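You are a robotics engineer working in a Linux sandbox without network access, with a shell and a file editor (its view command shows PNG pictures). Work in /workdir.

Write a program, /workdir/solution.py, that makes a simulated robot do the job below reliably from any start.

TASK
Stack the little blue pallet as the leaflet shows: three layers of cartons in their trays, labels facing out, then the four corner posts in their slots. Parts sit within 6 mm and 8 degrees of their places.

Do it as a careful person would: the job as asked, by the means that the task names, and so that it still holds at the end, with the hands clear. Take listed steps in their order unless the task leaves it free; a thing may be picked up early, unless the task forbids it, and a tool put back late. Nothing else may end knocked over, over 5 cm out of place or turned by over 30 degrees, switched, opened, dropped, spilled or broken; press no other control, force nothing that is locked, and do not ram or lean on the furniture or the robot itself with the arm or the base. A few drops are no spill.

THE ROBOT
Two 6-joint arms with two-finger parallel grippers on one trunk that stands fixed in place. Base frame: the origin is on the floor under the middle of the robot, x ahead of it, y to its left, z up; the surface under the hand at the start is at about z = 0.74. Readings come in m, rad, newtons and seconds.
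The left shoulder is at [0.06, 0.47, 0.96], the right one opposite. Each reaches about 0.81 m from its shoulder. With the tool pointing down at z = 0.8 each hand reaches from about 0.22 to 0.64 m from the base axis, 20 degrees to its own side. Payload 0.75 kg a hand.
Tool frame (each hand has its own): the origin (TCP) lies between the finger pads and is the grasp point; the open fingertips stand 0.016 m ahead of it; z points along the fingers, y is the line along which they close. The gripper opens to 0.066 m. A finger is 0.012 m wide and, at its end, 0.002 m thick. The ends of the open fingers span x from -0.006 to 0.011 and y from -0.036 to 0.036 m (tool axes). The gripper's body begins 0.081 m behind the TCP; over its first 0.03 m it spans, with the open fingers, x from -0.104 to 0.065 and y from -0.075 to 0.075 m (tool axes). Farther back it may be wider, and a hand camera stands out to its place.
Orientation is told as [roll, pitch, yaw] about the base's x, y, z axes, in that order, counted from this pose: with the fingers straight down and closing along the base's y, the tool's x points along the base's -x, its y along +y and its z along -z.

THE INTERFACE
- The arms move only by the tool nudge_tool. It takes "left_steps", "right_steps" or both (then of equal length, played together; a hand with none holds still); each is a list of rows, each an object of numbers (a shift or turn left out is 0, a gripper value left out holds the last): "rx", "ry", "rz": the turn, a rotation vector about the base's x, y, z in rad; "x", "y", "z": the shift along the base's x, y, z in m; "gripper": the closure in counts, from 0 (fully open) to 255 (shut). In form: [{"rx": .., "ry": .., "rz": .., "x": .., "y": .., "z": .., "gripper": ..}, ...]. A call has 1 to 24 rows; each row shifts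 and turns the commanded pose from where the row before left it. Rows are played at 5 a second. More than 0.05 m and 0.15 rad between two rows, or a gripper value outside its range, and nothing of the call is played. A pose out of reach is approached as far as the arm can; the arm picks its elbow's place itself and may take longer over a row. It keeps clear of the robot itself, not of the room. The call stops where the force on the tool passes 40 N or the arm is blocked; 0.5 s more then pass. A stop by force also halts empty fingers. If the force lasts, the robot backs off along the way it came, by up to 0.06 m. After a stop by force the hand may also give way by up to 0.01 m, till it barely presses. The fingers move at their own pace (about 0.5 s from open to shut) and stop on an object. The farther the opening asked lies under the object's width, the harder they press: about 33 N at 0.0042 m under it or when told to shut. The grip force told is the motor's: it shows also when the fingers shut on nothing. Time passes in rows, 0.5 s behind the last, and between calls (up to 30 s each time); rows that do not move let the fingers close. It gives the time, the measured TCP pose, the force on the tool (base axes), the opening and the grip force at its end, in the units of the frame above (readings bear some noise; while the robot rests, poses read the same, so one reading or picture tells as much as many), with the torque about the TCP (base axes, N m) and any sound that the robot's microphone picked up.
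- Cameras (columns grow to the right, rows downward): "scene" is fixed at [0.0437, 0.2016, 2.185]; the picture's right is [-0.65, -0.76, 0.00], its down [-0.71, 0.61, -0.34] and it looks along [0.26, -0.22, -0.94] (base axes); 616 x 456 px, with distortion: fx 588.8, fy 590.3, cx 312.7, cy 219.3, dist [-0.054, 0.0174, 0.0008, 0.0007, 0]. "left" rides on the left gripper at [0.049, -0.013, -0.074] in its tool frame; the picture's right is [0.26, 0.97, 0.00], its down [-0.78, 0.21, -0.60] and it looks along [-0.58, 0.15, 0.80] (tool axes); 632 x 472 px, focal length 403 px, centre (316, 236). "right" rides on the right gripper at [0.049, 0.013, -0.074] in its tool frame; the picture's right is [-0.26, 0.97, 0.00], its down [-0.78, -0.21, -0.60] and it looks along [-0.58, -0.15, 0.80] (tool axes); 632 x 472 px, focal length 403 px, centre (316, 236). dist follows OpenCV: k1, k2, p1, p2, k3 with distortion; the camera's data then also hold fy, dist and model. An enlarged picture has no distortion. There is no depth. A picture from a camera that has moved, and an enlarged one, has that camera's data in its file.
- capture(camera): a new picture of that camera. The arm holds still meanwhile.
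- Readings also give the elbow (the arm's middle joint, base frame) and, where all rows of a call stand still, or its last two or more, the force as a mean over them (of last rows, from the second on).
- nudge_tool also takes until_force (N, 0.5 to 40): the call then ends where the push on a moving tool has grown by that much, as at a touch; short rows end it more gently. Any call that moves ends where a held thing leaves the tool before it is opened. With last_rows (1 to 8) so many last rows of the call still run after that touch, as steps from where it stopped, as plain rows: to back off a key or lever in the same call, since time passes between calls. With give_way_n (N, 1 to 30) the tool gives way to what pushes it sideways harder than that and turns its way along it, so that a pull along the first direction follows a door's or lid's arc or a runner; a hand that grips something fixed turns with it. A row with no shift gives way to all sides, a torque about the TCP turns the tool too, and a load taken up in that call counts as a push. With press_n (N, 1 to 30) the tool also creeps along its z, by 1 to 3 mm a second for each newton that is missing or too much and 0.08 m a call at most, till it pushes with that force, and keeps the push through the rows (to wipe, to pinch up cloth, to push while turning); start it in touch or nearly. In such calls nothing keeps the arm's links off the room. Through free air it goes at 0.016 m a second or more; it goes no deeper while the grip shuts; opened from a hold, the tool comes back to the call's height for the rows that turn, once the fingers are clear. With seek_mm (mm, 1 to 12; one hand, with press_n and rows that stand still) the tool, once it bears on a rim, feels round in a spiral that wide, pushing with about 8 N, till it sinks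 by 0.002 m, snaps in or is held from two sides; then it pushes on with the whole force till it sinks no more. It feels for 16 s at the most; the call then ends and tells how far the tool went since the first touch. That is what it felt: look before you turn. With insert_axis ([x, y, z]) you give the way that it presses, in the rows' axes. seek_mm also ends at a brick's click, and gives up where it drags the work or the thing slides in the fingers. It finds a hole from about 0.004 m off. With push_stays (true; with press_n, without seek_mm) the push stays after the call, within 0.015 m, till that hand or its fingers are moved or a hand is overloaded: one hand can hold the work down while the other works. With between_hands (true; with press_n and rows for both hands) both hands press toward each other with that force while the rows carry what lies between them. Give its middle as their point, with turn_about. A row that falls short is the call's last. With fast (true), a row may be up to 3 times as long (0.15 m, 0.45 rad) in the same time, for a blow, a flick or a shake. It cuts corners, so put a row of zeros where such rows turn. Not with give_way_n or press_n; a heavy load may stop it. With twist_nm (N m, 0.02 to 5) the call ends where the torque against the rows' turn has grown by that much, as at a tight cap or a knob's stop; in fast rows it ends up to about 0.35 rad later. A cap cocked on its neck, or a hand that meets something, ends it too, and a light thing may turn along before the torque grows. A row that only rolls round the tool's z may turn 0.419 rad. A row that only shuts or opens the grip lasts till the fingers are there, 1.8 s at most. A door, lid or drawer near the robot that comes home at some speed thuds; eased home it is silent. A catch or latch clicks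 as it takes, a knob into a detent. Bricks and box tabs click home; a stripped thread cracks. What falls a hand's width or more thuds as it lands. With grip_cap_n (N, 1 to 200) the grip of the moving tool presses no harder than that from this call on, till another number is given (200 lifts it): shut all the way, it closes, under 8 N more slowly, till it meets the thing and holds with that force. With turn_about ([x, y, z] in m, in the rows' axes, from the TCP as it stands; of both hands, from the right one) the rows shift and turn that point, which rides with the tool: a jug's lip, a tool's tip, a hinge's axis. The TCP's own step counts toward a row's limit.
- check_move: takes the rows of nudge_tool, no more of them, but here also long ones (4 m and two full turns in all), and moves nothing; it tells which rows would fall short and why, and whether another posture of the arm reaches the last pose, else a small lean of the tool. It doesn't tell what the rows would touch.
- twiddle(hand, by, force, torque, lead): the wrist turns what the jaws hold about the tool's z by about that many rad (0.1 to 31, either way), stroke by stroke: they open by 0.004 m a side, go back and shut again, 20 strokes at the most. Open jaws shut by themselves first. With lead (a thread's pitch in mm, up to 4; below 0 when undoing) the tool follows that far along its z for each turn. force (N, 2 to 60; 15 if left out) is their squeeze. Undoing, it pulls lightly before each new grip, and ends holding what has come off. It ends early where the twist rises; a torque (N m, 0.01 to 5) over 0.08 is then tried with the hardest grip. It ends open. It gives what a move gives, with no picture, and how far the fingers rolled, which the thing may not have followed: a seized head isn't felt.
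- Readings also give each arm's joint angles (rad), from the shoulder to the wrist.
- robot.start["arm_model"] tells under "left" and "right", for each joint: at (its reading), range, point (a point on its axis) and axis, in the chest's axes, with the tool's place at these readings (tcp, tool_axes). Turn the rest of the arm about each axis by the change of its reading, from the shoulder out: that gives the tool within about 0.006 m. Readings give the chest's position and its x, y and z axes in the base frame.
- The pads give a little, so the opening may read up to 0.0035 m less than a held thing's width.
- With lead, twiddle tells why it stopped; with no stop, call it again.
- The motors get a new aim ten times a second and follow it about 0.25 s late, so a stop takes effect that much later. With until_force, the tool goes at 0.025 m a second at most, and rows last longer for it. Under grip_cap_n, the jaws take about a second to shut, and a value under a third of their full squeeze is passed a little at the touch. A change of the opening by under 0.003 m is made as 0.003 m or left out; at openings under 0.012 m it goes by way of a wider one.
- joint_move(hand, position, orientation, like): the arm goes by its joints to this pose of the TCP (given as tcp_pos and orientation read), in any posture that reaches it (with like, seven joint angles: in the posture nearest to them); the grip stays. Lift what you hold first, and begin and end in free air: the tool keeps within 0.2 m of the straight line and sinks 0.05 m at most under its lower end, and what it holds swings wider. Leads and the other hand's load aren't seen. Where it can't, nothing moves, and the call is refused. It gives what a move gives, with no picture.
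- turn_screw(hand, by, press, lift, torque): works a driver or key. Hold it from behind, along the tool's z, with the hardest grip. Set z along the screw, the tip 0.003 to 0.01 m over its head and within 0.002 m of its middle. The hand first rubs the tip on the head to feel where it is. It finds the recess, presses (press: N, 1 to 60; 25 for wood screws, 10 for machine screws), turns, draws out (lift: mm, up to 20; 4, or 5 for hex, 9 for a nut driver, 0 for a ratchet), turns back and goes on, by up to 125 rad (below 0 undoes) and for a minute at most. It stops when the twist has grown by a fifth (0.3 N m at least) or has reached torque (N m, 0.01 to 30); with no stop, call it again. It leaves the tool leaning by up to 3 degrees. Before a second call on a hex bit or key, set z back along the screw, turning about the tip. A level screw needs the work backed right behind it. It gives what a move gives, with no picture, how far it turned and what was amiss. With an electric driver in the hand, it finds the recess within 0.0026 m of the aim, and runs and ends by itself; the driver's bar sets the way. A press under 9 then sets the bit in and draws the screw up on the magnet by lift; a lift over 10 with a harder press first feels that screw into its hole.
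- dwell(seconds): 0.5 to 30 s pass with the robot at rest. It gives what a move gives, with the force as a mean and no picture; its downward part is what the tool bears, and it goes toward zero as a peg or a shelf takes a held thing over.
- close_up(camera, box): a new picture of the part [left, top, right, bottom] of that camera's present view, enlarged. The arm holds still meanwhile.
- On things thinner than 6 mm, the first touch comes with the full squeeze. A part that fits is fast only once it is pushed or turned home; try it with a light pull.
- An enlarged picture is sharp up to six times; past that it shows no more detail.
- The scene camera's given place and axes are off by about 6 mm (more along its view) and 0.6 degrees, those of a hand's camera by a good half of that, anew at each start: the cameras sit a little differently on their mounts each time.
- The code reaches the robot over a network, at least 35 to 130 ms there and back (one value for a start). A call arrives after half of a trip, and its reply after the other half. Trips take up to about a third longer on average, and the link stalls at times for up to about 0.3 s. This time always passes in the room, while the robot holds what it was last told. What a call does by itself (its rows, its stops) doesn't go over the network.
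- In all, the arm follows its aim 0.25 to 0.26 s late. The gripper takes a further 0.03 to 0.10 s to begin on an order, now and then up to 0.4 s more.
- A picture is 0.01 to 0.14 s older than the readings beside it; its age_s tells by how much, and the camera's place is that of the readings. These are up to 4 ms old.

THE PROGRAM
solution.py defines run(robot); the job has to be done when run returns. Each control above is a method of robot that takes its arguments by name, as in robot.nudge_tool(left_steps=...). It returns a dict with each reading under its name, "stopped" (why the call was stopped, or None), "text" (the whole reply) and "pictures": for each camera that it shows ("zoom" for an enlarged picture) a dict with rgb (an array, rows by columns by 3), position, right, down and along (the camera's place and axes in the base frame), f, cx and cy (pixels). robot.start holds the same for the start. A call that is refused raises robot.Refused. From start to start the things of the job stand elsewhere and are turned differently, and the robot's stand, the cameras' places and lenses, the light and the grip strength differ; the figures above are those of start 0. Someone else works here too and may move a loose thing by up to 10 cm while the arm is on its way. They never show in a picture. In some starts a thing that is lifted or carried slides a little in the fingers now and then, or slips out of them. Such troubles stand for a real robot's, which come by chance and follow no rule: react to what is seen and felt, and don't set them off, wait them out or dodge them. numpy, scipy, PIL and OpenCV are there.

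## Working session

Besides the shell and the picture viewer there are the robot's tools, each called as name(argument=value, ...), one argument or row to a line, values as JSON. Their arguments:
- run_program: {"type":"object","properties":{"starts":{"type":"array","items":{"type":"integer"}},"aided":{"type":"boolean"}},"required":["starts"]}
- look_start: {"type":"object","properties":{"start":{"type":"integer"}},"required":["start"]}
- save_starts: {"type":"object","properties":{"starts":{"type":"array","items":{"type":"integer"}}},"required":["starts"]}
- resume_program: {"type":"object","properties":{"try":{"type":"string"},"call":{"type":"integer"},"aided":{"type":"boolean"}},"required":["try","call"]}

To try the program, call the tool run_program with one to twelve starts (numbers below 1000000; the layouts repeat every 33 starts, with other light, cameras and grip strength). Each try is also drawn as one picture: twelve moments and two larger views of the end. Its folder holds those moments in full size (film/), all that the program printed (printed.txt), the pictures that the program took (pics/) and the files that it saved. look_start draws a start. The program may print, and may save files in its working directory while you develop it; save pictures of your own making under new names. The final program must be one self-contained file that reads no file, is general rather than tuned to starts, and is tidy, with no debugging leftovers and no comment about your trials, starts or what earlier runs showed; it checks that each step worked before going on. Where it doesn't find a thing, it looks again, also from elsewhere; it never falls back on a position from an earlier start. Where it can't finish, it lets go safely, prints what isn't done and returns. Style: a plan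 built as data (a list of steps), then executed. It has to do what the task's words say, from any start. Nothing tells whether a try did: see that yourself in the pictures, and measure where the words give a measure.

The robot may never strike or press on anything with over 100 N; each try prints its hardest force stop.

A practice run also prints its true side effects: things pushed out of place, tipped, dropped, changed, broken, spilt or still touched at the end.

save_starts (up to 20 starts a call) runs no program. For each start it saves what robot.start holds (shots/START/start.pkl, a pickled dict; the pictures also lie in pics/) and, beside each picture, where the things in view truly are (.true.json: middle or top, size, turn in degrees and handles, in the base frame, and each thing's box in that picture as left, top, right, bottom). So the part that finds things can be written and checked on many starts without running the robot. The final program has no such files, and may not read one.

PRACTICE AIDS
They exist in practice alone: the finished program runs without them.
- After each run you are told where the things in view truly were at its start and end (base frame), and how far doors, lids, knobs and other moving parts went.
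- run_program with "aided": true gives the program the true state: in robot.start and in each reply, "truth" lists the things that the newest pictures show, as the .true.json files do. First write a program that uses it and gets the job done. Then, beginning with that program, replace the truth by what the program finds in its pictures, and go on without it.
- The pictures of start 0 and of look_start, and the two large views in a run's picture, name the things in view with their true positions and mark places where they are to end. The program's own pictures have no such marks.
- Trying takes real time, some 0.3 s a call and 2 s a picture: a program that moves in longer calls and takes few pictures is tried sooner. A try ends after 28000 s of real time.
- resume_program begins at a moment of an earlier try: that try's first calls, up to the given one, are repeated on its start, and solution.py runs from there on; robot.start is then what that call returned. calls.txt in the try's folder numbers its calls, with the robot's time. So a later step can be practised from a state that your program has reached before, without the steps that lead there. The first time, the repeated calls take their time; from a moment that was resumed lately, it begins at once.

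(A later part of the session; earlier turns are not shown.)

```bash
cd /workdir && cat dev/hook.py && cat dev/wraps.py && cat dev/exp_drop.py && cat dev/full.py && cat dev/build.py
```

```text
# ======== development hook (never in the final program)
import threading as _th, os as _os, sys as _sys, faulthandler as _fh, pickle as _pk, time as _time, types as _types, zlib as _zl, traceback as _tb
np.set_printoptions(precision=2,suppress=True,linewidth=220)
def _dog(seconds):
    def bite():
        log('WATCHDOG'); 
        try: _fh.dump_traceback(file=_LOG)
        except Exception: pass
        print('WATCHDOG',flush=True); _os._exit(3)
    t=_th.Timer(seconds,bite); t.daemon=True; t.start()
_LOG=None; _STATE=dict(clock=0,calls=0,pics=0,truth=None,cell=None,view=None,draw=None)
def log(*a):
    if _LOG: print('%6.1f c%d'%(_STATE['clock'],_STATE['calls']),*a,file=_LOG,flush=True)
    else: print(*a)
def name(b): return f"{b.kind}{_STATE['cell'].bodies.index(b)}"
def mmdeg(T): return twist_of(T)/doubt(1,1,1,1)
class _Robot:
    def __init__(s,r): s._r=r; s.start=r.start; s.Refused=r.Refused
    def __getattr__(s,k):
        f=getattr(s._r,k)
        def call(**kw):
            r=f(**kw); _STATE['calls']+=1; _STATE['clock']=r.get('clock',_STATE['clock'])
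            if r.get('truth'): _STATE['truth']=r['truth']
            if r.get('stopped'): log('STOPPED',r['stopped'],r['text'][:500])
            elif 'sound' in r.get('text','') or 'thud' in r.get('text',''): log('SOUND',r['text'][-300:])
            for p in r.get('pictures',{}).values(): _STATE['pic']=p
            _STATE['reply']=r
            return r
        return call
def snapshot(cell):
    idx={id(n):i for i,n in enumerate(cell.belief.nodes)}; out=[]
    for n in cell.belief.nodes:
        d={k:v for k,v in n.__dict__.items() if k not in('belief','robot','mount','camera','parent','held')}
        d['parent']=idx.get(id(n.parent)); 
        if isinstance(n,Arm): d['held']=idx.get(id(n.held))
        out.append(d)
    return dict(nodes=out,P=cell.belief.covariance.astype(np.float64),mat=cell.mat_tint,clock=_STATE['clock'],calls=_STATE['calls'])
def restore(cell,s):
    N=cell.belief.nodes
    for n,d in zip(N,s['nodes']):
        n.__dict__.update(d); n.parent=None if d['parent'] is None else N[d['parent']]
        if 'held' in d: n.held=None if d['held'] is None else N[d['held']]
    cell.belief.covariance=s['P'].copy(); cell.mat_tint=s['mat']
def _flush():
    v=_STATE['view']
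    if v is not None and v._n:
        cv2.imwrite('v%03d.jpg'%v._n,v._im,[1,80]); _STATE['view']=None
def _install(files=True):
    ci=Cell.__init__
    def init(s,robot): ci(s,robot); _STATE['cell']=s
    Cell.__init__=init
    vc=View.classify
    def classify(v,mat):
        vc(v,mat)
        if files: _flush()
        _STATE['pics']+=1; v._n=_STATE['pics']; _STATE['view']=v
        im=v.rgb[:,:,::-1].copy(); im[v.hidden>0]=(im[v.hidden>0]*.7+[60,0,0]).astype(np.uint8); v._im=cv2.resize(im,None,fx=1.5,fy=1.5,interpolation=cv2.INTER_CUBIC)
        c=_STATE['cell']; cam=c.belief.nodes.index(v.camera)
        log('VIEW',v._n,'cam',{3:'left',7:'right'}.get(cam,'scene'))
        if files:
            p={k:x for k,x in _STATE['pic'].items() if k!='rgb'}; p['png']=cv2.imencode('.png',v.rgb)[1]
            with open('snaps.pkl','ab') as f: _pk.dump((v._n,_zl.compress(_pk.dumps(dict(s=snapshot(c),cam=cam,pic=p,hidden=v.hidden,mat=mat,truth=_STATE['truth'])),1)),f)
    View.classify=classify
    cm=Cell.match
    def match(s,view,body,guess=None,max_reach=60):
        m=cm(s,view,body,guess,max_reach)
        if m is not None and hasattr(view,'_im'):
            ok=m.share>.55 and m.length>.04 and (m.support>.2 or body.in_hand()); S=view.edge_samples(body.shape,m.pose,s.scene([body]))
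            if S is not None:
                for p in view.project(carry(m.pose,S.points))[0]: cv2.circle(view._im,tuple(np.round((p*1.5+.25)*8).astype(int).tolist()),9,(0,255,0) if ok else (0,0,255),-1,shift=3)
            log('   ',name(body).ljust(9),'ok' if ok else 'NO','sh %.2f su %.2f L %3d chi %4.1f'%(m.share,m.support,m.length/MM,m.surprise),mmdeg(inverse(body.pose())@m.pose))
        elif max_reach==60: log('   ',name(body),'no match')
        return m
    Cell.match=match
    si=Setback.__init__
    def sinit(s,*a): si(s,*a); log('SETBACK',*a); _STATE['sb']=_STATE.get('sb',0)+1
    Setback.__init__=sinit
def report(cell):
    tr=_STATE['truth'] or []
    for b in cell.bodies:
        s=''
        if tr and not b.lost and b.kind not in('post','rack','leaflet'):
            t=min(tr,key=lambda t:norm(b.centre()-t['centre'])); s=f"err {(b.centre()-t['centre'])/MM} yaw {wrap(heading(b.pose())/DEG-t['yaw'],360/b.shape.symmetry):.1f}"
            if b.kind in CARTONS: s+=' label %.1f %s'%(b.label,'ok' if b.label*np.cos(heading(b.pose())-t['yaw']*DEG)<0 else 'WRONG' if b.label else '?')
        log(name(b).ljust(9),'LOST' if b.lost else '',b.centre()*1000,'%.1f'%(heading(b.pose())/DEG),s)
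    for a in cell.arms.values():
        P=cell.belief.covariance
        log(a.hand,'off',a.offsets/DEG,'base',mmdeg(inverse(SHOULDERS[a.hand])@a.parent.local),'mount',mmdeg(inverse(camera_mount(a.hand))@a.mount.local),'lag',a.extra_lag.ravel()/DEG)
def devrun(robot,body,seconds):
    global _LOG
    _LOG=open('log.txt','w'); _dog(seconds); _install(); _STATE['truth']=robot.start.get('truth'); t=_time.time()
    try: body(_Robot(robot))
    except Exception: log(_tb.format_exc()); print(_tb.format_exc()[-600:])
    _flush()
    if _STATE['cell']: report(_STATE['cell'])
    print('real %.0f s, cpu %.0f s, %d pictures'%(_time.time()-t,_time.process_time(),_STATE['pics']))
_run=run
def _wrap(cls,fn,before=None,after=None):
    f=getattr(cls,fn)
    def g(s,*a,**k):
        if before: before(s,*a,**k)
        r=f(s,*a,**k)
        if after: after(s,r,*a,**k)
        return r
    setattr(cls,fn,g)
def _gd(g): return 'tilt %.0f %s'%(lean(g.tool@DOWN)/DEG,'ROUGH' if g.rough else '')
_wrap(Handler,'pick',lambda s,arm,b,g:log('PICK',arm.hand,name(b),np.round(b.centre()[:2],2),_gd(g)),lambda s,r,arm,b,g:log('  gap %.1f'%(arm.opening/MM)))
_wrap(Handler,'set_down',lambda s,arm,t:log('SETDOWN',np.round(t[:2,3],2)))
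_wrap(Handler,'sink',None,lambda s,r,arm,t,*a:log('    sink %.1f'%(r/MM),(s.offsets(arm,t).mean(0)@t[:3,:2])/MM))
_wrap(Cell,'survey_stack',None,lambda s,r,arm:log('  stack',*['%s%s'%(name(b),np.round([b.seat()[0,3]/MM,b.seat()[1,3]/MM,wrap(heading(b.seat()),QUARTER)/DEG],1)) for b in s.top_layer()]))
_wrap(Cell,'lose',lambda s,b:log('LOSE',name(b)))
_wrap(Handler,'release',lambda s,arm,p,t:_STATE.update(b=arm.held),lambda s,r,arm,p,t:log('  released',name(_STATE['b']),mmdeg(inverse(p.pose()@_STATE.get('pl',np.eye(4)) if 0 else t)@_STATE['b'].pose())))
_wrap(Handler,'drag',lambda s,st:log('DRAG',st.arm.hand,name(st.body),st.body.centre()[:2]*1000,(st.tools[-1]-st.tools[0])[:2,3]*1000,'tilt %.0f'%(lean(st.tools[0]@DOWN)/DEG)),lambda s,r,st:log('DRAGGED',st.body.centre()[:2]*1000))
_wrap(Cell,'search',lambda s:log('SEARCH',[name(b) for b in s.missing()]),lambda s,r:log('SEARCHED',[name(b) for b in s.missing()]))
_wrap(Cell,'adopt',None,lambda s,r,v,b,g:log('ADOPT',name(b),r,g[:2,3]) if _STATE['pics']>8 else 0)

def _tr(b):
    tr=_STATE['truth'] or []
    if b.lost or not tr: return '%s %s st%d'%(name(b),'LOST' if b.lost else '',b.stance())
    t=min(tr,key=lambda t:norm(b.centre()-t['centre']))
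    return '%s st%d at %s up %s lab %.1f/%.1f | true %s off %.0f tilt %.0f'%(name(b),b.stance(),np.round(b.centre(),3),b.pose()[2,:3],b.label,b.upside,t['name'][:8],norm(b.centre()-t['centre'])/MM,t['tilt'])
_wrap(Cell,'track_down',lambda s,b:log('TRACK',name(b)),lambda s,r,b:log('TRACKED',_tr(b)))
_wrap(Body,'turn_over',lambda b:b.kind!='post' and log('TURNOVER',name(b)))
_tp=traced_pose
def traced_pose(*a):
    r=_tp(*a); log('  traced %.2f'%r[0],len(a[0]),'views'); return r
def _drop(job,kind,rng):
    cell,P,H=job.cell,job.planner,job.handler
    job.account_for_all()
    opts=[(b,arm,P.pick_ups(arm,b,kind=='post')[:1]) for b in cell.present() if b.kind in kind and not b.stance() and b not in _STATE['used'] for arm in cell.arms.values()]
    opts=[o for o in opts if o[2]]; b,arm,((_,g),)=opts[rng.integers(len(opts))]; _STATE['used'].append(b)
    H.pick(arm,b,g); ob=cell.obstacles(); sh=SHOULDERS[arm.hand][:3,3]
    for _ in range(300):
        c=b.centre(); p=np.r_[c[:2]+rng.uniform(-.15,.15,2),0]
        if not .36<p[0]<.56 or abs(p[1])>.45 or not .33<norm(p[:2]-sh[:2])<.5: continue
        R=displace(np.r_[0,0,0,rng.uniform(-1,1,2)*(.9 if b.kind in CARTONS else .15),rng.uniform(-.8,.8)])
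        pose=compose((R@b.pose())[:3,:3],np.zeros(3)); O=carry(pose,OUTLINES[b.kind])
        pose=shift(*(p[:2]-O.mean(0)[:2]),TABLE+rng.uniform(.06,.12)-O[:,2].min())@pose
        j,ok=arm.solve(H.holding(arm,pose))
        if ok and cell.clearance(arm,j,ob)>.02: break
    else: j=arm.joints()
    cell.travel(arm,j); log('DROP',name(b),b.centre()); arm.grip(WIDE_OPEN); robot=cell.robot; robot.dwell(seconds=1.0); arm.grip(0)
    _STATE['victim']=b
def _right(job):
    for _ in range(7):
        job.account_for_all(); b=_STATE['victim']
        if b.lost: job.cell.search()
        if b.lost: raise GiveUp('lost')
        if not job.cell.fallen():
            if b.is_read(): return
            if not job.cell.read_label(b) and not b.lost and not b.stance(): job.set_aside([job.planner.stop_over(b)])
            continue
        move=first(map(job.righting,job.cell.fallen()))
        if move is None: log('NO RIGHTING'); move=job.planner.make_room(job.cell.fallen()[0])
        job.set_aside([move]); log('RIGHTED',_tr(move.body))
def body(robot):
    global ATTEMPTS
    ATTEMPTS=4
    plan=make_plan(); job=Job(robot,[s.slot for s in plan if s.slot]); carry_out(job,plan[0]); _STATE['used']=[]
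    rng=np.random.default_rng(int(abs(robot.start['left_tcp_pos'][0])*1e6)); out=[]
    for kind in ('post',CARTONS,'post',CARTONS,'tray',CARTONS):
        if _STATE['clock']>950: break
        log('STEP',kind); sb=_STATE.get('sb',0)
        try:
            try: _drop(job,kind,rng)
            except Setback: job.recover(); out.append('x'); continue
            try: job.recover()
            except Setback: job.recover()
            b=_STATE['victim']; st='L' if b.lost else b.stance()
            carry_out(job,Step('right',_right,None)); job.cell.inspect(job.cell.nearer_arm(b),b); log('RESULT',_tr(b))
            out.append('%s%s>%s/%s'%(b.kind[0],st,_tr(b).split('tilt ')[-1],_STATE.get('sb',0)-sb))
        except (GiveUp,Setback) as e:
            log('GAVEUP',e); out.append('FAIL-'+_STATE['victim'].kind[0]); b=_STATE['victim']
            if any(a.held for a in job.cell.arms.values()): job.withdraw()
            job.cell.bodies.remove(b) if 0 else None; break
    print(*out); job.cell.park_both()
def run(robot): devrun(robot,body,1700)
_co=carry_out
def _keep(job):
    with open('keep.pkl','ab') as f: _pk.dump((_STATE['calls'],_zl.compress(_pk.dumps(dict(s=snapshot(job.cell),step=_STATE['step'])),1)),f)
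def carry_out(job,step):
    _STATE['job']=job; _STATE['step']=step.name; _keep(job); log('STEP',step.name); _co(job,step)
def _summary():
    job=_STATE['job']; out=[]
    for sl in job.slots:
        b=job.occupant(sl)
        out.append('-' if b is None else '%s%.1f'%(b.kind[0],misfit(b,sl)[0]/MM))
    print('worst',max([o[1:] for o in out]),'placed',sum(o!='-' for o in out),'| setbacks',_STATE.get('sb',0)); log('SUMMARY',*out)
def body(robot):
    try: _run(robot)
    finally: _summary()
def run(robot): devrun(robot,body,2900)
import sys,glob
src=''.join(open(f).read() for f in sorted(glob.glob('/workdir/src/*.py')))
if sys.argv[1]!='final':
    src+=open('/workdir/dev/hook.py').read()+open('/workdir/dev/wraps.py').read()+open('/workdir/dev/'+sys.argv[1]+'.py').read()
compile(src,'solution.py','exec'); open('/workdir/solution.py','w').write(src); print(len(src.splitlines()),'lines')
```

```bash
cd /workdir && wc -l src/*.py && cat src/01_geometry.py src/02_shapes.py src/03_belief.py
```

```text
   196 src/01_geometry.py
   203 src/02_shapes.py
   127 src/03_belief.py
   272 src/04_vision.py
    78 src/04z_finder.py
   181 src/05_arm.py
   420 src/06_cell.py
   338 src/07_planner.py
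   277 src/08_skills.py
   230 src/09_job.py
  2322 total
"""Stack the model pallet: three trays of four cartons each, then the four corner posts.

One running estimate holds the joint offsets of both arms, the mounts of the cameras and the pose
of every part. Each picture corrects it by matching the edges of known shapes, and every move is
planned and checked against it. The job itself is a list of steps, built in `make_plan`.
"""
import contextlib
import functools
import itertools
from collections import namedtuple

import cv2
import numpy as np
from scipy.linalg import eigh
from scipy.ndimage import gaussian_filter, maximum_filter
from scipy.spatial.transform import Rotation

MM = 0.001
DEG = np.pi / 180
QUARTER = np.pi / 2
X, Y, Z = range(3)
TABLE = 0.74
MAT = ((0.26, 0.93), (-0.60, 0.60))
RANDOM = np.random.default_rng(0)


class Setback(Exception):
    """A step went wrong in a way that another attempt may put right."""


class GiveUp(Exception):
    """The job cannot be finished."""


# ---------------------------------------------------------------- frames (4 x 4, or stacks of them)

inverse = np.linalg.inv
norm = np.linalg.norm


def turn(axis, angle):
    angle = np.asarray(angle, float)
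    frame = np.zeros(angle.shape + (4, 4)) + np.eye(4)
    i, j = (axis + 1) % 3, (axis + 2) % 3
    frame[..., i, i] = frame[..., j, j] = np.cos(angle)
    frame[..., j, i] = np.sin(angle)
    frame[..., i, j] = -np.sin(angle)
    return frame


def shift(x=0.0, y=0.0, z=0.0):
    frame = np.zeros(np.broadcast(x, y, z).shape + (4, 4)) + np.eye(4)
    frame[..., 0, 3], frame[..., 1, 3], frame[..., 2, 3] = x, y, z
    return frame


def compose(rotation, position):
    frame = shift(*np.transpose(position))
    frame[..., :3, :3] = rotation
    return frame


def displace(twist):
    return compose(Rotation.from_rotvec(twist[..., 3:]).as_matrix(), twist[..., :3])


def twist_of(frame):
    return np.r_[frame[:3, 3], Rotation.from_matrix(frame[:3, :3]).as_rotvec()]


def adjoint(frame):
    """Turns a twist in the frame's own axes into one about the origin of its parent."""
    rotation = frame[:3, :3]
    lever = np.cross(frame[:3, 3], rotation.T).T
    return np.block([[rotation, lever], [np.zeros((3, 3)), rotation]])


def carry(frame, points):
    return points @ np.swapaxes(frame[..., :3, :3], -1, -2) + frame[..., None, :3, 3]


def heading(frame):
    return np.arctan2(frame[1, 0] - frame[0, 1], frame[0, 0] + frame[1, 1])


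def lean(frame):
    return np.arccos(np.clip(frame[..., 2, 2], -1, 1))


def upright(x, y, yaw, z=TABLE):
    return shift(x, y, z) @ turn(Z, yaw)


def raised(frame, height):
    return shift(z=height) @ frame


def flattened(frame):
    return upright(frame[0, 3], frame[1, 3], heading(frame))


def levelled(frame, model):
    """A frame given the height and the attitude of a model, keeping its place and heading."""
    return compose((turn(Z, heading(frame @ inverse(model))) @ model)[:3, :3], np.r_[frame[:2, 3], model[Z, 3]])


def apart(a, b):
    """Distance between two frames, seen from above."""
    return norm(a[..., :2, 3] - b[..., :2, 3], axis=-1)


def wrap(angle, period=2 * np.pi):
    return (angle + period / 2) % period - period / 2


def grid(*axes):
    return np.array(list(itertools.product(*axes)), float)


def between(a, b, count):
    """Frames along the straight way from a to b, without a itself."""
    spin = twist_of(inverse(a) @ b)
    return np.array([a @ displace(spin * k / count) for k in range(1, count + 1)])


# ---------------------------------------------------------------- the arms

DOWN = np.diag([-1.0, 1.0, -1.0, 1.0])
HANDS = {"left": -1, "right": 1}
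SHOULDERS = {"left": shift(0.06, 0.47, 0.96), "right": shift(0.06, -0.47, 0.96)}
JOINTS = ((Z, shift()), (Y, shift()), (Y, shift(0.05955, 0, 0.3)), (Z, shift(z=0.3)), (Y, shift()), (Z, shift()))
HAND_LENGTH = 0.1998
UPPER_ARM, ELBOW_BEND, FOREARM = np.hypot(0.05955, 0.3), np.arctan2(0.05955, 0.3), 0.3
JOINT_LOW = np.array([-1.9, -1.6, 0.3, -2.2, 0.2, -2.95])
JOINT_HIGH = np.array([1.9, 1.18, 2.7, 2.2, 2.1, 2.95])
REACH, FULL_STRETCH = 0.594, 0.604
FINGERTIP = np.array([6.0, 0.0, 15.5]) * MM
WIDE_OPEN = 66 * MM


def link_frames(hand, joints, shoulder=None):
    """The frame after each joint, then that of the tool."""
    frames = [SHOULDERS[hand] if shoulder is None else shoulder]
    for i, (axis, link) in enumerate(JOINTS):
        frames.append(frames[-1] @ link @ turn(axis, joints[..., i] * (HANDS[hand] if axis == Z else 1)))
    return frames[1:] + [frames[-1] @ shift(z=HAND_LENGTH)]


def tool_pose(hand, joints):
    return link_frames(hand, joints)[-1]


def solve_joints(hand, tool):
    """Joint angles with the elbow up, and how far the wrist then is from the shoulder."""
    sign = HANDS[hand]
    wrist = tool[..., :3, 3] - HAND_LENGTH * tool[..., :3, 2] - SHOULDERS[hand][:3, 3]
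    span = norm(wrist, axis=-1)
    bend = np.arccos(np.clip((span ** 2 - UPPER_ARM ** 2 - FOREARM ** 2) / (2 * UPPER_ARM * FOREARM), -1, 1))
    waist = np.arctan2(wrist[..., 1], wrist[..., 0])
    shoulder = (np.arctan2(norm(wrist[..., :2], axis=-1), wrist[..., 2]) - ELBOW_BEND
                - np.arctan2(FOREARM * np.sin(bend), UPPER_ARM + FOREARM * np.cos(bend)))
    elbow = bend + ELBOW_BEND
    rest = turn(Y, -shoulder - elbow) @ turn(Z, -waist) @ tool
    joints = [sign * waist, shoulder, elbow, sign * np.arctan2(rest[..., 1, 2], rest[..., 0, 2]),
              np.arccos(np.clip(rest[..., 2, 2], -1, 1)), sign * np.arctan2(rest[..., 2, 1], -rest[..., 2, 0])]
    return np.stack(joints, -1), span


def fingers_at(point, yaw, tilt=0.0, skew=0.0):
    """The tool with its fingertips at a point: tilt is about the closing line, skew across it."""
    return shift(*point) @ turn(Z, yaw) @ turn(X, skew) @ turn(Y, -tilt) @ DOWN @ shift(*-FINGERTIP)


def camera_mount(hand):
    sign = HANDS[hand]
    axes = np.array([[-0.2561 * sign, 0.9666, 0], [-0.7757, -0.2055 * sign, -0.5967],
                     [-0.5768, -0.1528 * sign, 0.8025]]).T
    return compose(Rotation.from_matrix(axes).as_matrix(), (0.0486, 0.013 * sign, -0.0736))


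def finger_points(opening, z=(15.5, 9, 2, -5, -13, -22, -35, -44, -58, -75), across=2):
    """Points on the faces of both fingers, as an array (finger, point, xyz) in the tool frame."""
    stations = [-75, -55, -44, -35, 15.5]
    xs = np.interp(z, stations, [-28, -28, -25, -21, 1]), np.interp(z, stations, [27, 28, 29, 19, 11])
    ys = np.interp(z, stations, [5, 5, 4.5, 4, 0]), np.interp(z, stations, [26, 26, 24, 22, 2])
    finger = np.vstack([np.c_[x, y, z] for x in np.linspace(*xs, across) for y in ys]) * MM + [0, opening / 2, 0]
    return np.array([finger, finger * [1, -1, 1]])


def hand_balls(hand):
    """Balls (xyz, radius) that cover the gripper's body and its cameras, in the tool frame."""
    rail = grid((-14, 14), np.linspace(-64, 64, 7), (-95,), (18,))
    housing = grid((-8,), (0,), (-125, -160, -200), (42,))
    block = grid((-70, -98), (-10, 10), (-105, -128), (21,))
    camera = [(52, 13 * HANDS[hand], -85, 18), (32, 8 * HANDS[hand], -100, 16)]
    return np.vstack([rail, housing, block, camera]) * MM


# ---------------------------------------------------------------- the parts (mm, origin under the middle)

PAINTS = {"mat": (125, 155, 130), "blue": (80, 125, 190), "hole": (25, 30, 35), "board": (225, 215, 200),
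          "brown": (205, 155, 95), "yellow": (225, 190, 75), "tape": (245, 240, 235), "wood": (165, 115, 65)}
LOG_PAINTS = {name: np.log(np.array(rgb) + 12.0) for name, rgb in PAINTS.items()}
DECK, TRAY_FLOOR, CARTON_HEIGHT, POST_LENGTH, SLOT_FLOOR, RACK_FLOOR = 30.0, 3.0, 40.0, 170.0, 8.0, 6.0


class Shape:
    """Painted boxes, the edges to look for, and probes: groups of points whose colour gives it away."""

    def __init__(self, symmetry, mount=shift()):
        self.symmetry, self.mount = symmetry, mount
        self.low, self.high, self.paint = np.zeros((0, 3)), np.zeros((0, 3)), np.zeros((0, 3))
        self.solid, self.edges, self.probes = np.zeros(0, bool), np.zeros((0, 2, 3)), []

    def box(self, corner, opposite, paint, edges="all", solid=True):
        low, high = np.minimum(corner, opposite) * MM, np.maximum(corner, opposite) * MM
        self.low, self.high = np.vstack([self.low, low]), np.vstack([self.high, high])
        self.paint, self.solid = np.vstack([self.paint, LOG_PAINTS[paint]]), np.append(self.solid, solid)
        for a, b in itertools.combinations(grid(*zip(low, high)), 2):
            if np.count_nonzero(a != b) == 1 and (edges == "all" or edges == "top" and a[Z] == high[Z]):
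                self.edges = np.concatenate([self.edges, carry(self.mount, np.array([a, b]))[None]])

    def probe(self, colour, points, copies=1, present=True):
        for k in range(copies):
            frame = turn(Z, 2 * np.pi * k / copies) @ self.mount
            self.probes.append((colour, present, carry(frame, points * MM)))

    def outline(self, spacing=0.02):
        """Points along the edges of the solid boxes."""
        points = []
        for low, high in zip(self.low[self.solid], self.high[self.solid]):
            axes = [np.linspace(a, b, int(np.ceil((b - a) / spacing)) + 1) for a, b in zip(low, high)]
            points += [p for p in grid(*axes) if np.count_nonzero((p == low) | (p == high)) >= 2]
        return carry(self.mount, np.array(points))

    def corners(self):
        return carry(self.mount, grid(*zip(self.low.min(0), self.high.max(0))))


def pallet_shape():
    shape = Shape(4)
    shape.box((-84, -84, 0), (84, 84, DECK), "blue", "top")
    holes = [((x - 3, 10), (x + 3, 44)) for x in (12, 26, 40)]
    holes += [((53.4, 72.4), (76.6, 76.6)), ((72.4, 53.4), (76.6, 76.6))]
    for (a, b), mirror in itertools.product(holes, grid((-1, 1), (-1, 1))):
        shape.box((*a * mirror, DECK - 1), (*b * mirror, DECK + 0.02), "hole", "top", solid=False)
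    shape.probe("blue", grid(np.linspace(-76, 76, 7), (80,), (DECK,)), copies=4)
    shape.probe("blue", grid(np.linspace(-76, 76, 7), (99,), (DECK / 2,)), copies=4, present=False)
    return shape


def tray_shape():
    shape = Shape(4)
    shape.box((-70.5, -70.5, 0), (70.5, 70.5, TRAY_FLOOR), "board", None)
    for side in (-1, 1):
        shape.box((-70.5, 68 * side, 0), (70.5, 70.5 * side, 14), "board")
        shape.box((68 * side, -70.5, 0), (70.5 * side, 70.5, 14), "board")
    lowest_inside = (shape.edges[:, :, Z].max(1) == 0) & (np.abs(shape.edges[:, :, :2]).max(1).min(1) < 70 * MM)
    shape.edges = shape.edges[~lowest_inside]
    shape.probe("white", grid((10, 40, 64), (25, 64), (8,)), copies=4)
    shape.probe("white", grid(np.linspace(-64, 64, 7), (81,), (7,)), copies=4, present=False)
    return shape


def carton_shape(colour):
    shape = Shape(2)
    shape.box((-41.9, -21.55, 0.1), (41.9, 21.55, CARTON_HEIGHT - 0.1), colour)
    for face, tab in ((0, 12), (CARTON_HEIGHT, CARTON_HEIGHT - 12)):
        shape.box((-42.3, -7.5, tab), (42.3, 7.5, face), "tape", solid=False)
    shape.probe("white", grid((8, 18, 28, 38), (-3, 3), (CARTON_HEIGHT,)), copies=2)
    for side in (-15, 15):
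        shape.probe(colour, grid((8, 18, 28, 38), (side,), (CARTON_HEIGHT,)), copies=2)
    return shape


def post_shape():
    """The origin is at the foot's rounded outer corner; the legs run along -x and -y."""
    shape = Shape(1)
    shape.box((-22, -3, 0), (-1.5, 0, POST_LENGTH), "wood")
    shape.box((-3, -22, 0), (0, -1.5, POST_LENGTH), "wood")
    return shape


def rack_shape():
    shape = Shape(4)
    shape.box((-50, -50, 0), (50, 50, 27.5), "wood")
    shape.probe("brown", grid((0, 22, 45), (10, 45), (27.5,)), copies=4)
    shape.probe("card", np.vstack([grid((31,), (40,), (70, 110, 160)), grid((40,), (31,), (70, 110, 160))]), 4)
    ring = grid(np.linspace(-45, 45, 4), (-62, 62), (14,))
    shape.probe("brown", np.vstack([ring, ring[:, [1, 0, 2]]]), present=False)
    return shape


def leaflet_shape():
    """The origin is under the middle of the lower edge; the sheet leans back along +x."""
    shape = Shape(1, turn(Y, 30 * DEG))
    shape.box((0, -210, 2), (3, 210, 299), "board")
    shape.edges = shape.edges[shape.edges[:, :, Z].min(1) < 0.1]
    for side in (-1, 1):
        for present, margin in ((True, -7), (False, 12)):
            shape.probe("white", grid((0,), side * np.linspace(20, 200, 6), (2 - margin,)), present=present)
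            shape.probe("white", grid((0,), (side * (210 + margin),), np.linspace(15, 120, 5)), present=present)
    return shape


def tower_shape():
    """The room that the finished stack takes up."""
    shape = Shape(4)
    shape.box((-77, -77, 0), (77, 77, SLOT_FLOOR + POST_LENGTH), "wood")
    return shape


def furniture_shape():
    """The table and the platform that carries the arms, in the base frame."""
    shape = Shape(1)
    shape.box((-1500, -2000, 0), (2500, 2000, TABLE / MM), "mat", None)
    shape.box((-500, -620, 0), (195, 620, 850), "hole", None)
    return shape


TOWER, FURNITURE = tower_shape(), furniture_shape()
SHAPES = {"pallet": pallet_shape(), "tray": tray_shape(), "brown": carton_shape("brown"),
          "yellow": carton_shape("yellow"), "post": post_shape(), "rack": rack_shape(), "leaflet": leaflet_shape()}
OUTLINES = {kind: shape.outline() for kind, shape in SHAPES.items()}
CARTONS = ("brown", "yellow")
INVENTORY = {"pallet": 1, "leaflet": 1, "rack": 1, "tray": 3, "yellow": 4, "brown": 8}


def stances(kind, *ranks):
    """The ways of resting on the table, given as turns and grouped by how many moves it takes to stand upright."""
    return [[raised(frame, -carry(frame, OUTLINES[kind])[:, Z].min()) for frame in rank] for rank in [[shift()], *ranks]]


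STANCES = {"tray": stances("tray"),
           "post": stances("post", turn(Y, QUARTER) @ turn(Z, np.array([0, -90, 135]) * DEG)),
           **dict.fromkeys(CARTONS, stances("brown", turn(Y, [QUARTER, -QUARTER]), turn(X, np.arange(1, 4) * QUARTER)))}
TURNED_OVER = {kind: shift(z=SHAPES[kind].high[:, Z].max()) @ turn(Z, QUARTER * (kind == "post")) @ turn(X, np.pi)
               for kind in STANCES}


def stance_of(kind, pose, tolerance=2.5 * MM):
    """The rank of a pose's stance, and the pose laid flat in it. What is askew or on top of something ranks last."""
    for rank, group in enumerate(STANCES.get(kind, [])):
        for flat in (levelled(pose, raised(stance, TABLE)) for stance in group):
            gaps = carry(flat - pose, OUTLINES[kind])[:, Z]
            if np.sqrt(np.mean(gaps ** 2)) < tolerance and lean(flat @ inverse(pose)) < 15 * DEG:
                return rank, flat
    return len(STANCES.get(kind, [])), pose


def cast(origin, rays, scene):
    """Depth and expected log colour of what the rays meet in a scene of (shape, pose) pairs."""
    depth = np.where(rays[:, Z] < -1e-6, (TABLE - 1e-4 - origin[Z]) / np.minimum(rays[:, Z], -1e-6), 9.0)
    colour = np.tile(LOG_PAINTS["mat"], (len(rays), 1))
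    for shape, pose in scene:
        pose = pose @ shape.mount
        start, along = (origin - pose[:3, 3]) @ pose[:3, :3], rays @ pose[:3, :3] + 1e-12
        bounds = (shape.low.min(0) - start) / along, (shape.high.max(0) - start) / along
        near = np.nonzero(np.minimum(*bounds).max(1) < np.maximum(*bounds).min(1))[0]
        if len(near) == 0:
            continue
        slabs = (shape.low - start) / along[near, None], (shape.high - start) / along[near, None]
        entries = np.minimum(*slabs)
        entry = entries.max(2)
        entry[(entry >= np.maximum(*slabs).min(2)) | (entry <= 0)] = np.inf
        box, rows = entry.argmin(1), np.arange(len(near))
        axis = entries[rows, box].argmax(1)
        facing_up = np.clip(-np.sign(along[near, axis]) * pose[Z, axis], 0, 1)
        hit = entry[rows, box] < depth[near]
        depth[near[hit]] = entry[rows, box][hit]
        colour[near[hit]] = (shape.paint[box] + 0.45 * (facing_up[:, None] - 1))[hit]
    return depth, colour


class Obstacles:
    """The solid boxes of a scene, for measuring clearances."""

    def __init__(self, scene, furniture=True):
        frames, halves = [], []
        for shape, pose in [(FURNITURE, shift())] * furniture + list(scene):
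            for low, high in zip(shape.low[shape.solid], shape.high[shape.solid]):
                frames.append(pose @ shape.mount @ shift(*(low + high) / 2))
                halves.append((high - low) / 2)
        self.frames, self.halves = np.reshape(frames, (-1, 4, 4)), np.reshape(halves, (-1, 3))

    def clearance(self, points, radii=0.0, limit=0.05):
        """Least distance from each set of balls (..., ball, xyz) to any box, up to a limit."""
        columns, radii = points.reshape(-1, 3).T.copy(), np.broadcast_to(radii, points.shape[:-1]).ravel()
        least = np.full(len(radii), limit)
        extents = (np.abs(self.frames[:, :3, :3]) @ self.halves[..., None]) + limit + radii.max(initial=0)
        for frame, half, extent in zip(self.frames, self.halves, extents):
            near = np.nonzero(np.abs(columns[X] - frame[X, 3]) < extent[X])[0]
            for axis in (Y, Z):
                near = near[np.abs(columns[axis, near] - frame[axis, 3]) < extent[axis]]
            if len(near):
                beyond = np.abs(frame[:3, :3].T @ (columns[:, near] - frame[:3, 3:])) - half[:, None]
                distance = norm(np.maximum(beyond, 0), axis=0) + np.minimum(beyond.max(0), 0)
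                least[near] = np.minimum(least[near], distance - radii[near])
        return least.reshape(points.shape[:-1]).min(-1)


# ---------------------------------------------------------------- the estimate

LABEL_SURE = 1.0


def doubt(across, up, tip, yaw):
    """Standard deviations of a pose, from mm and degrees."""
    return np.array([across * MM, across * MM, up * MM, tip * DEG, tip * DEG, yaw * DEG])


class Belief:
    """An iterated Kalman filter over poses, six numbers to a node."""

    def __init__(self):
        self.nodes, self.covariance = [], np.zeros((0, 0))

    def add(self, node):
        self.nodes.append(node)
        self.covariance = np.pad(self.covariance, (0, 6))
        return slice(len(self.covariance) - 6, len(self.covariance))

    def sensitivity(self, camera, body):
        """How the body seems to move, in its own axes, with each number of the estimate."""
        return adjoint(inverse(body.pose())) @ (body.jacobian() - camera.jacobian())

    def spread(self, camera, body):
        sensitivity = self.sensitivity(camera, body)
        return sensitivity @ self.covariance @ sensitivity.T

    def update(self, camera, body, seen, information, pull):
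        """Takes in a body's pose in the camera frame, with the weight and pull of the edges there."""
        total = np.zeros(len(self.covariance))
        for _ in range(3):
            sensitivity = self.sensitivity(camera, body)
            miss = twist_of(inverse(body.pose()) @ camera.pose() @ seen) + sensitivity @ total
            shared = self.covariance @ sensitivity.T
            gain = shared @ inverse(np.eye(6) + information @ sensitivity @ shared)
            step = gain @ (information @ miss + pull) - total
            total += step
            for node in self.nodes:
                node.correct(step[node.slot])
        self.covariance -= gain @ information @ shared.T
        self.covariance = (self.covariance + self.covariance.T) / 2


class Node:
    """An uncertain pose, given in the frame of its parent (None: the base frame)."""

    def __init__(self, belief, parent, local, deviation):
        self.belief, self.slot = belief, belief.add(self)
        self.attach(parent, local, deviation)

    def attach(self, parent, local, deviation):
        self.parent, self.local = parent, local
        self.belief.covariance[self.slot, :] = self.belief.covariance[:, self.slot] = 0
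        self.loosen(deviation)

    def loosen(self, deviation, pivot=shift()):
        root = adjoint(pivot) * deviation
        self.belief.covariance[self.slot, self.slot] += root @ root.T

    def pose(self):
        return self.local if self.parent is None else self.parent.pose() @ self.local

    def own_twists(self):
        return adjoint(self.pose())

    def jacobian(self):
        jacobian = np.zeros((6, len(self.belief.covariance))) if self.parent is None else self.parent.jacobian()
        jacobian[:, self.slot] = self.own_twists()
        return jacobian

    def correct(self, step):
        if step.any():
            self.local = self.local @ displace(step)


class Body(Node):
    """A part. For a carton, `label` is the evidence that its label is on the +y side rather than -y,
    and `upside` that its top is on the +z side."""

    def __init__(self, belief, kind, parent, local, deviation):
        super().__init__(belief, parent, local, deviation)
        self.kind, self.label, self.upside = kind, 0.0, np.inf
        self.lost, self.strayed, self.searched, self.misses = False, False, False, 0

    def loosen(self, deviation, pivot=None):
        """Without a pivot, the deviations are along and about the axes of the base."""
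        super().loosen(deviation, compose(self.pose()[:3, :3].T, np.zeros(3)) if pivot is None else pivot)

    @property
    def shape(self):
        return SHAPES[self.kind]

    def in_hand(self):
        return self.parent is not None and not isinstance(self.parent, Body)

    def is_read(self):
        return self.kind not in CARTONS or min(abs(self.label), self.upside) >= LABEL_SURE

    def stance(self):
        """0 unless the body has fallen; the higher, the more it takes to right it."""
        return stance_of(self.kind, self.pose())[0] if self.parent is None else 0

    def turn_over(self):
        """Takes the other end of a loose post or carton for its top."""
        self.attach(None, self.pose() @ TURNED_OVER[self.kind], doubt(2, 0.5, 0.5, 2))
        self.label, self.upside = -self.label, -self.upside

    def centre(self):
        return carry(self.pose(), self.shape.corners()).mean(0)

    def column(self):
        """The body, the one that it rests on, and so on downward."""
        return [self] + (self.parent.column() if isinstance(self.parent, Body) else [])

    def seat(self):
        """The pose in the frame of the lowest body of its column."""
        return inverse(self.column()[-1].pose()) @ self.pose()

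    def nearest_twin(self, pose):
        """Of the poses that look like this one, that which is turned least from the body's own."""
        period = 2 * np.pi / self.shape.symmetry
        twist = heading(inverse(self.pose()) @ pose)
        return pose @ turn(Z, wrap(twist, period) - twist)
```

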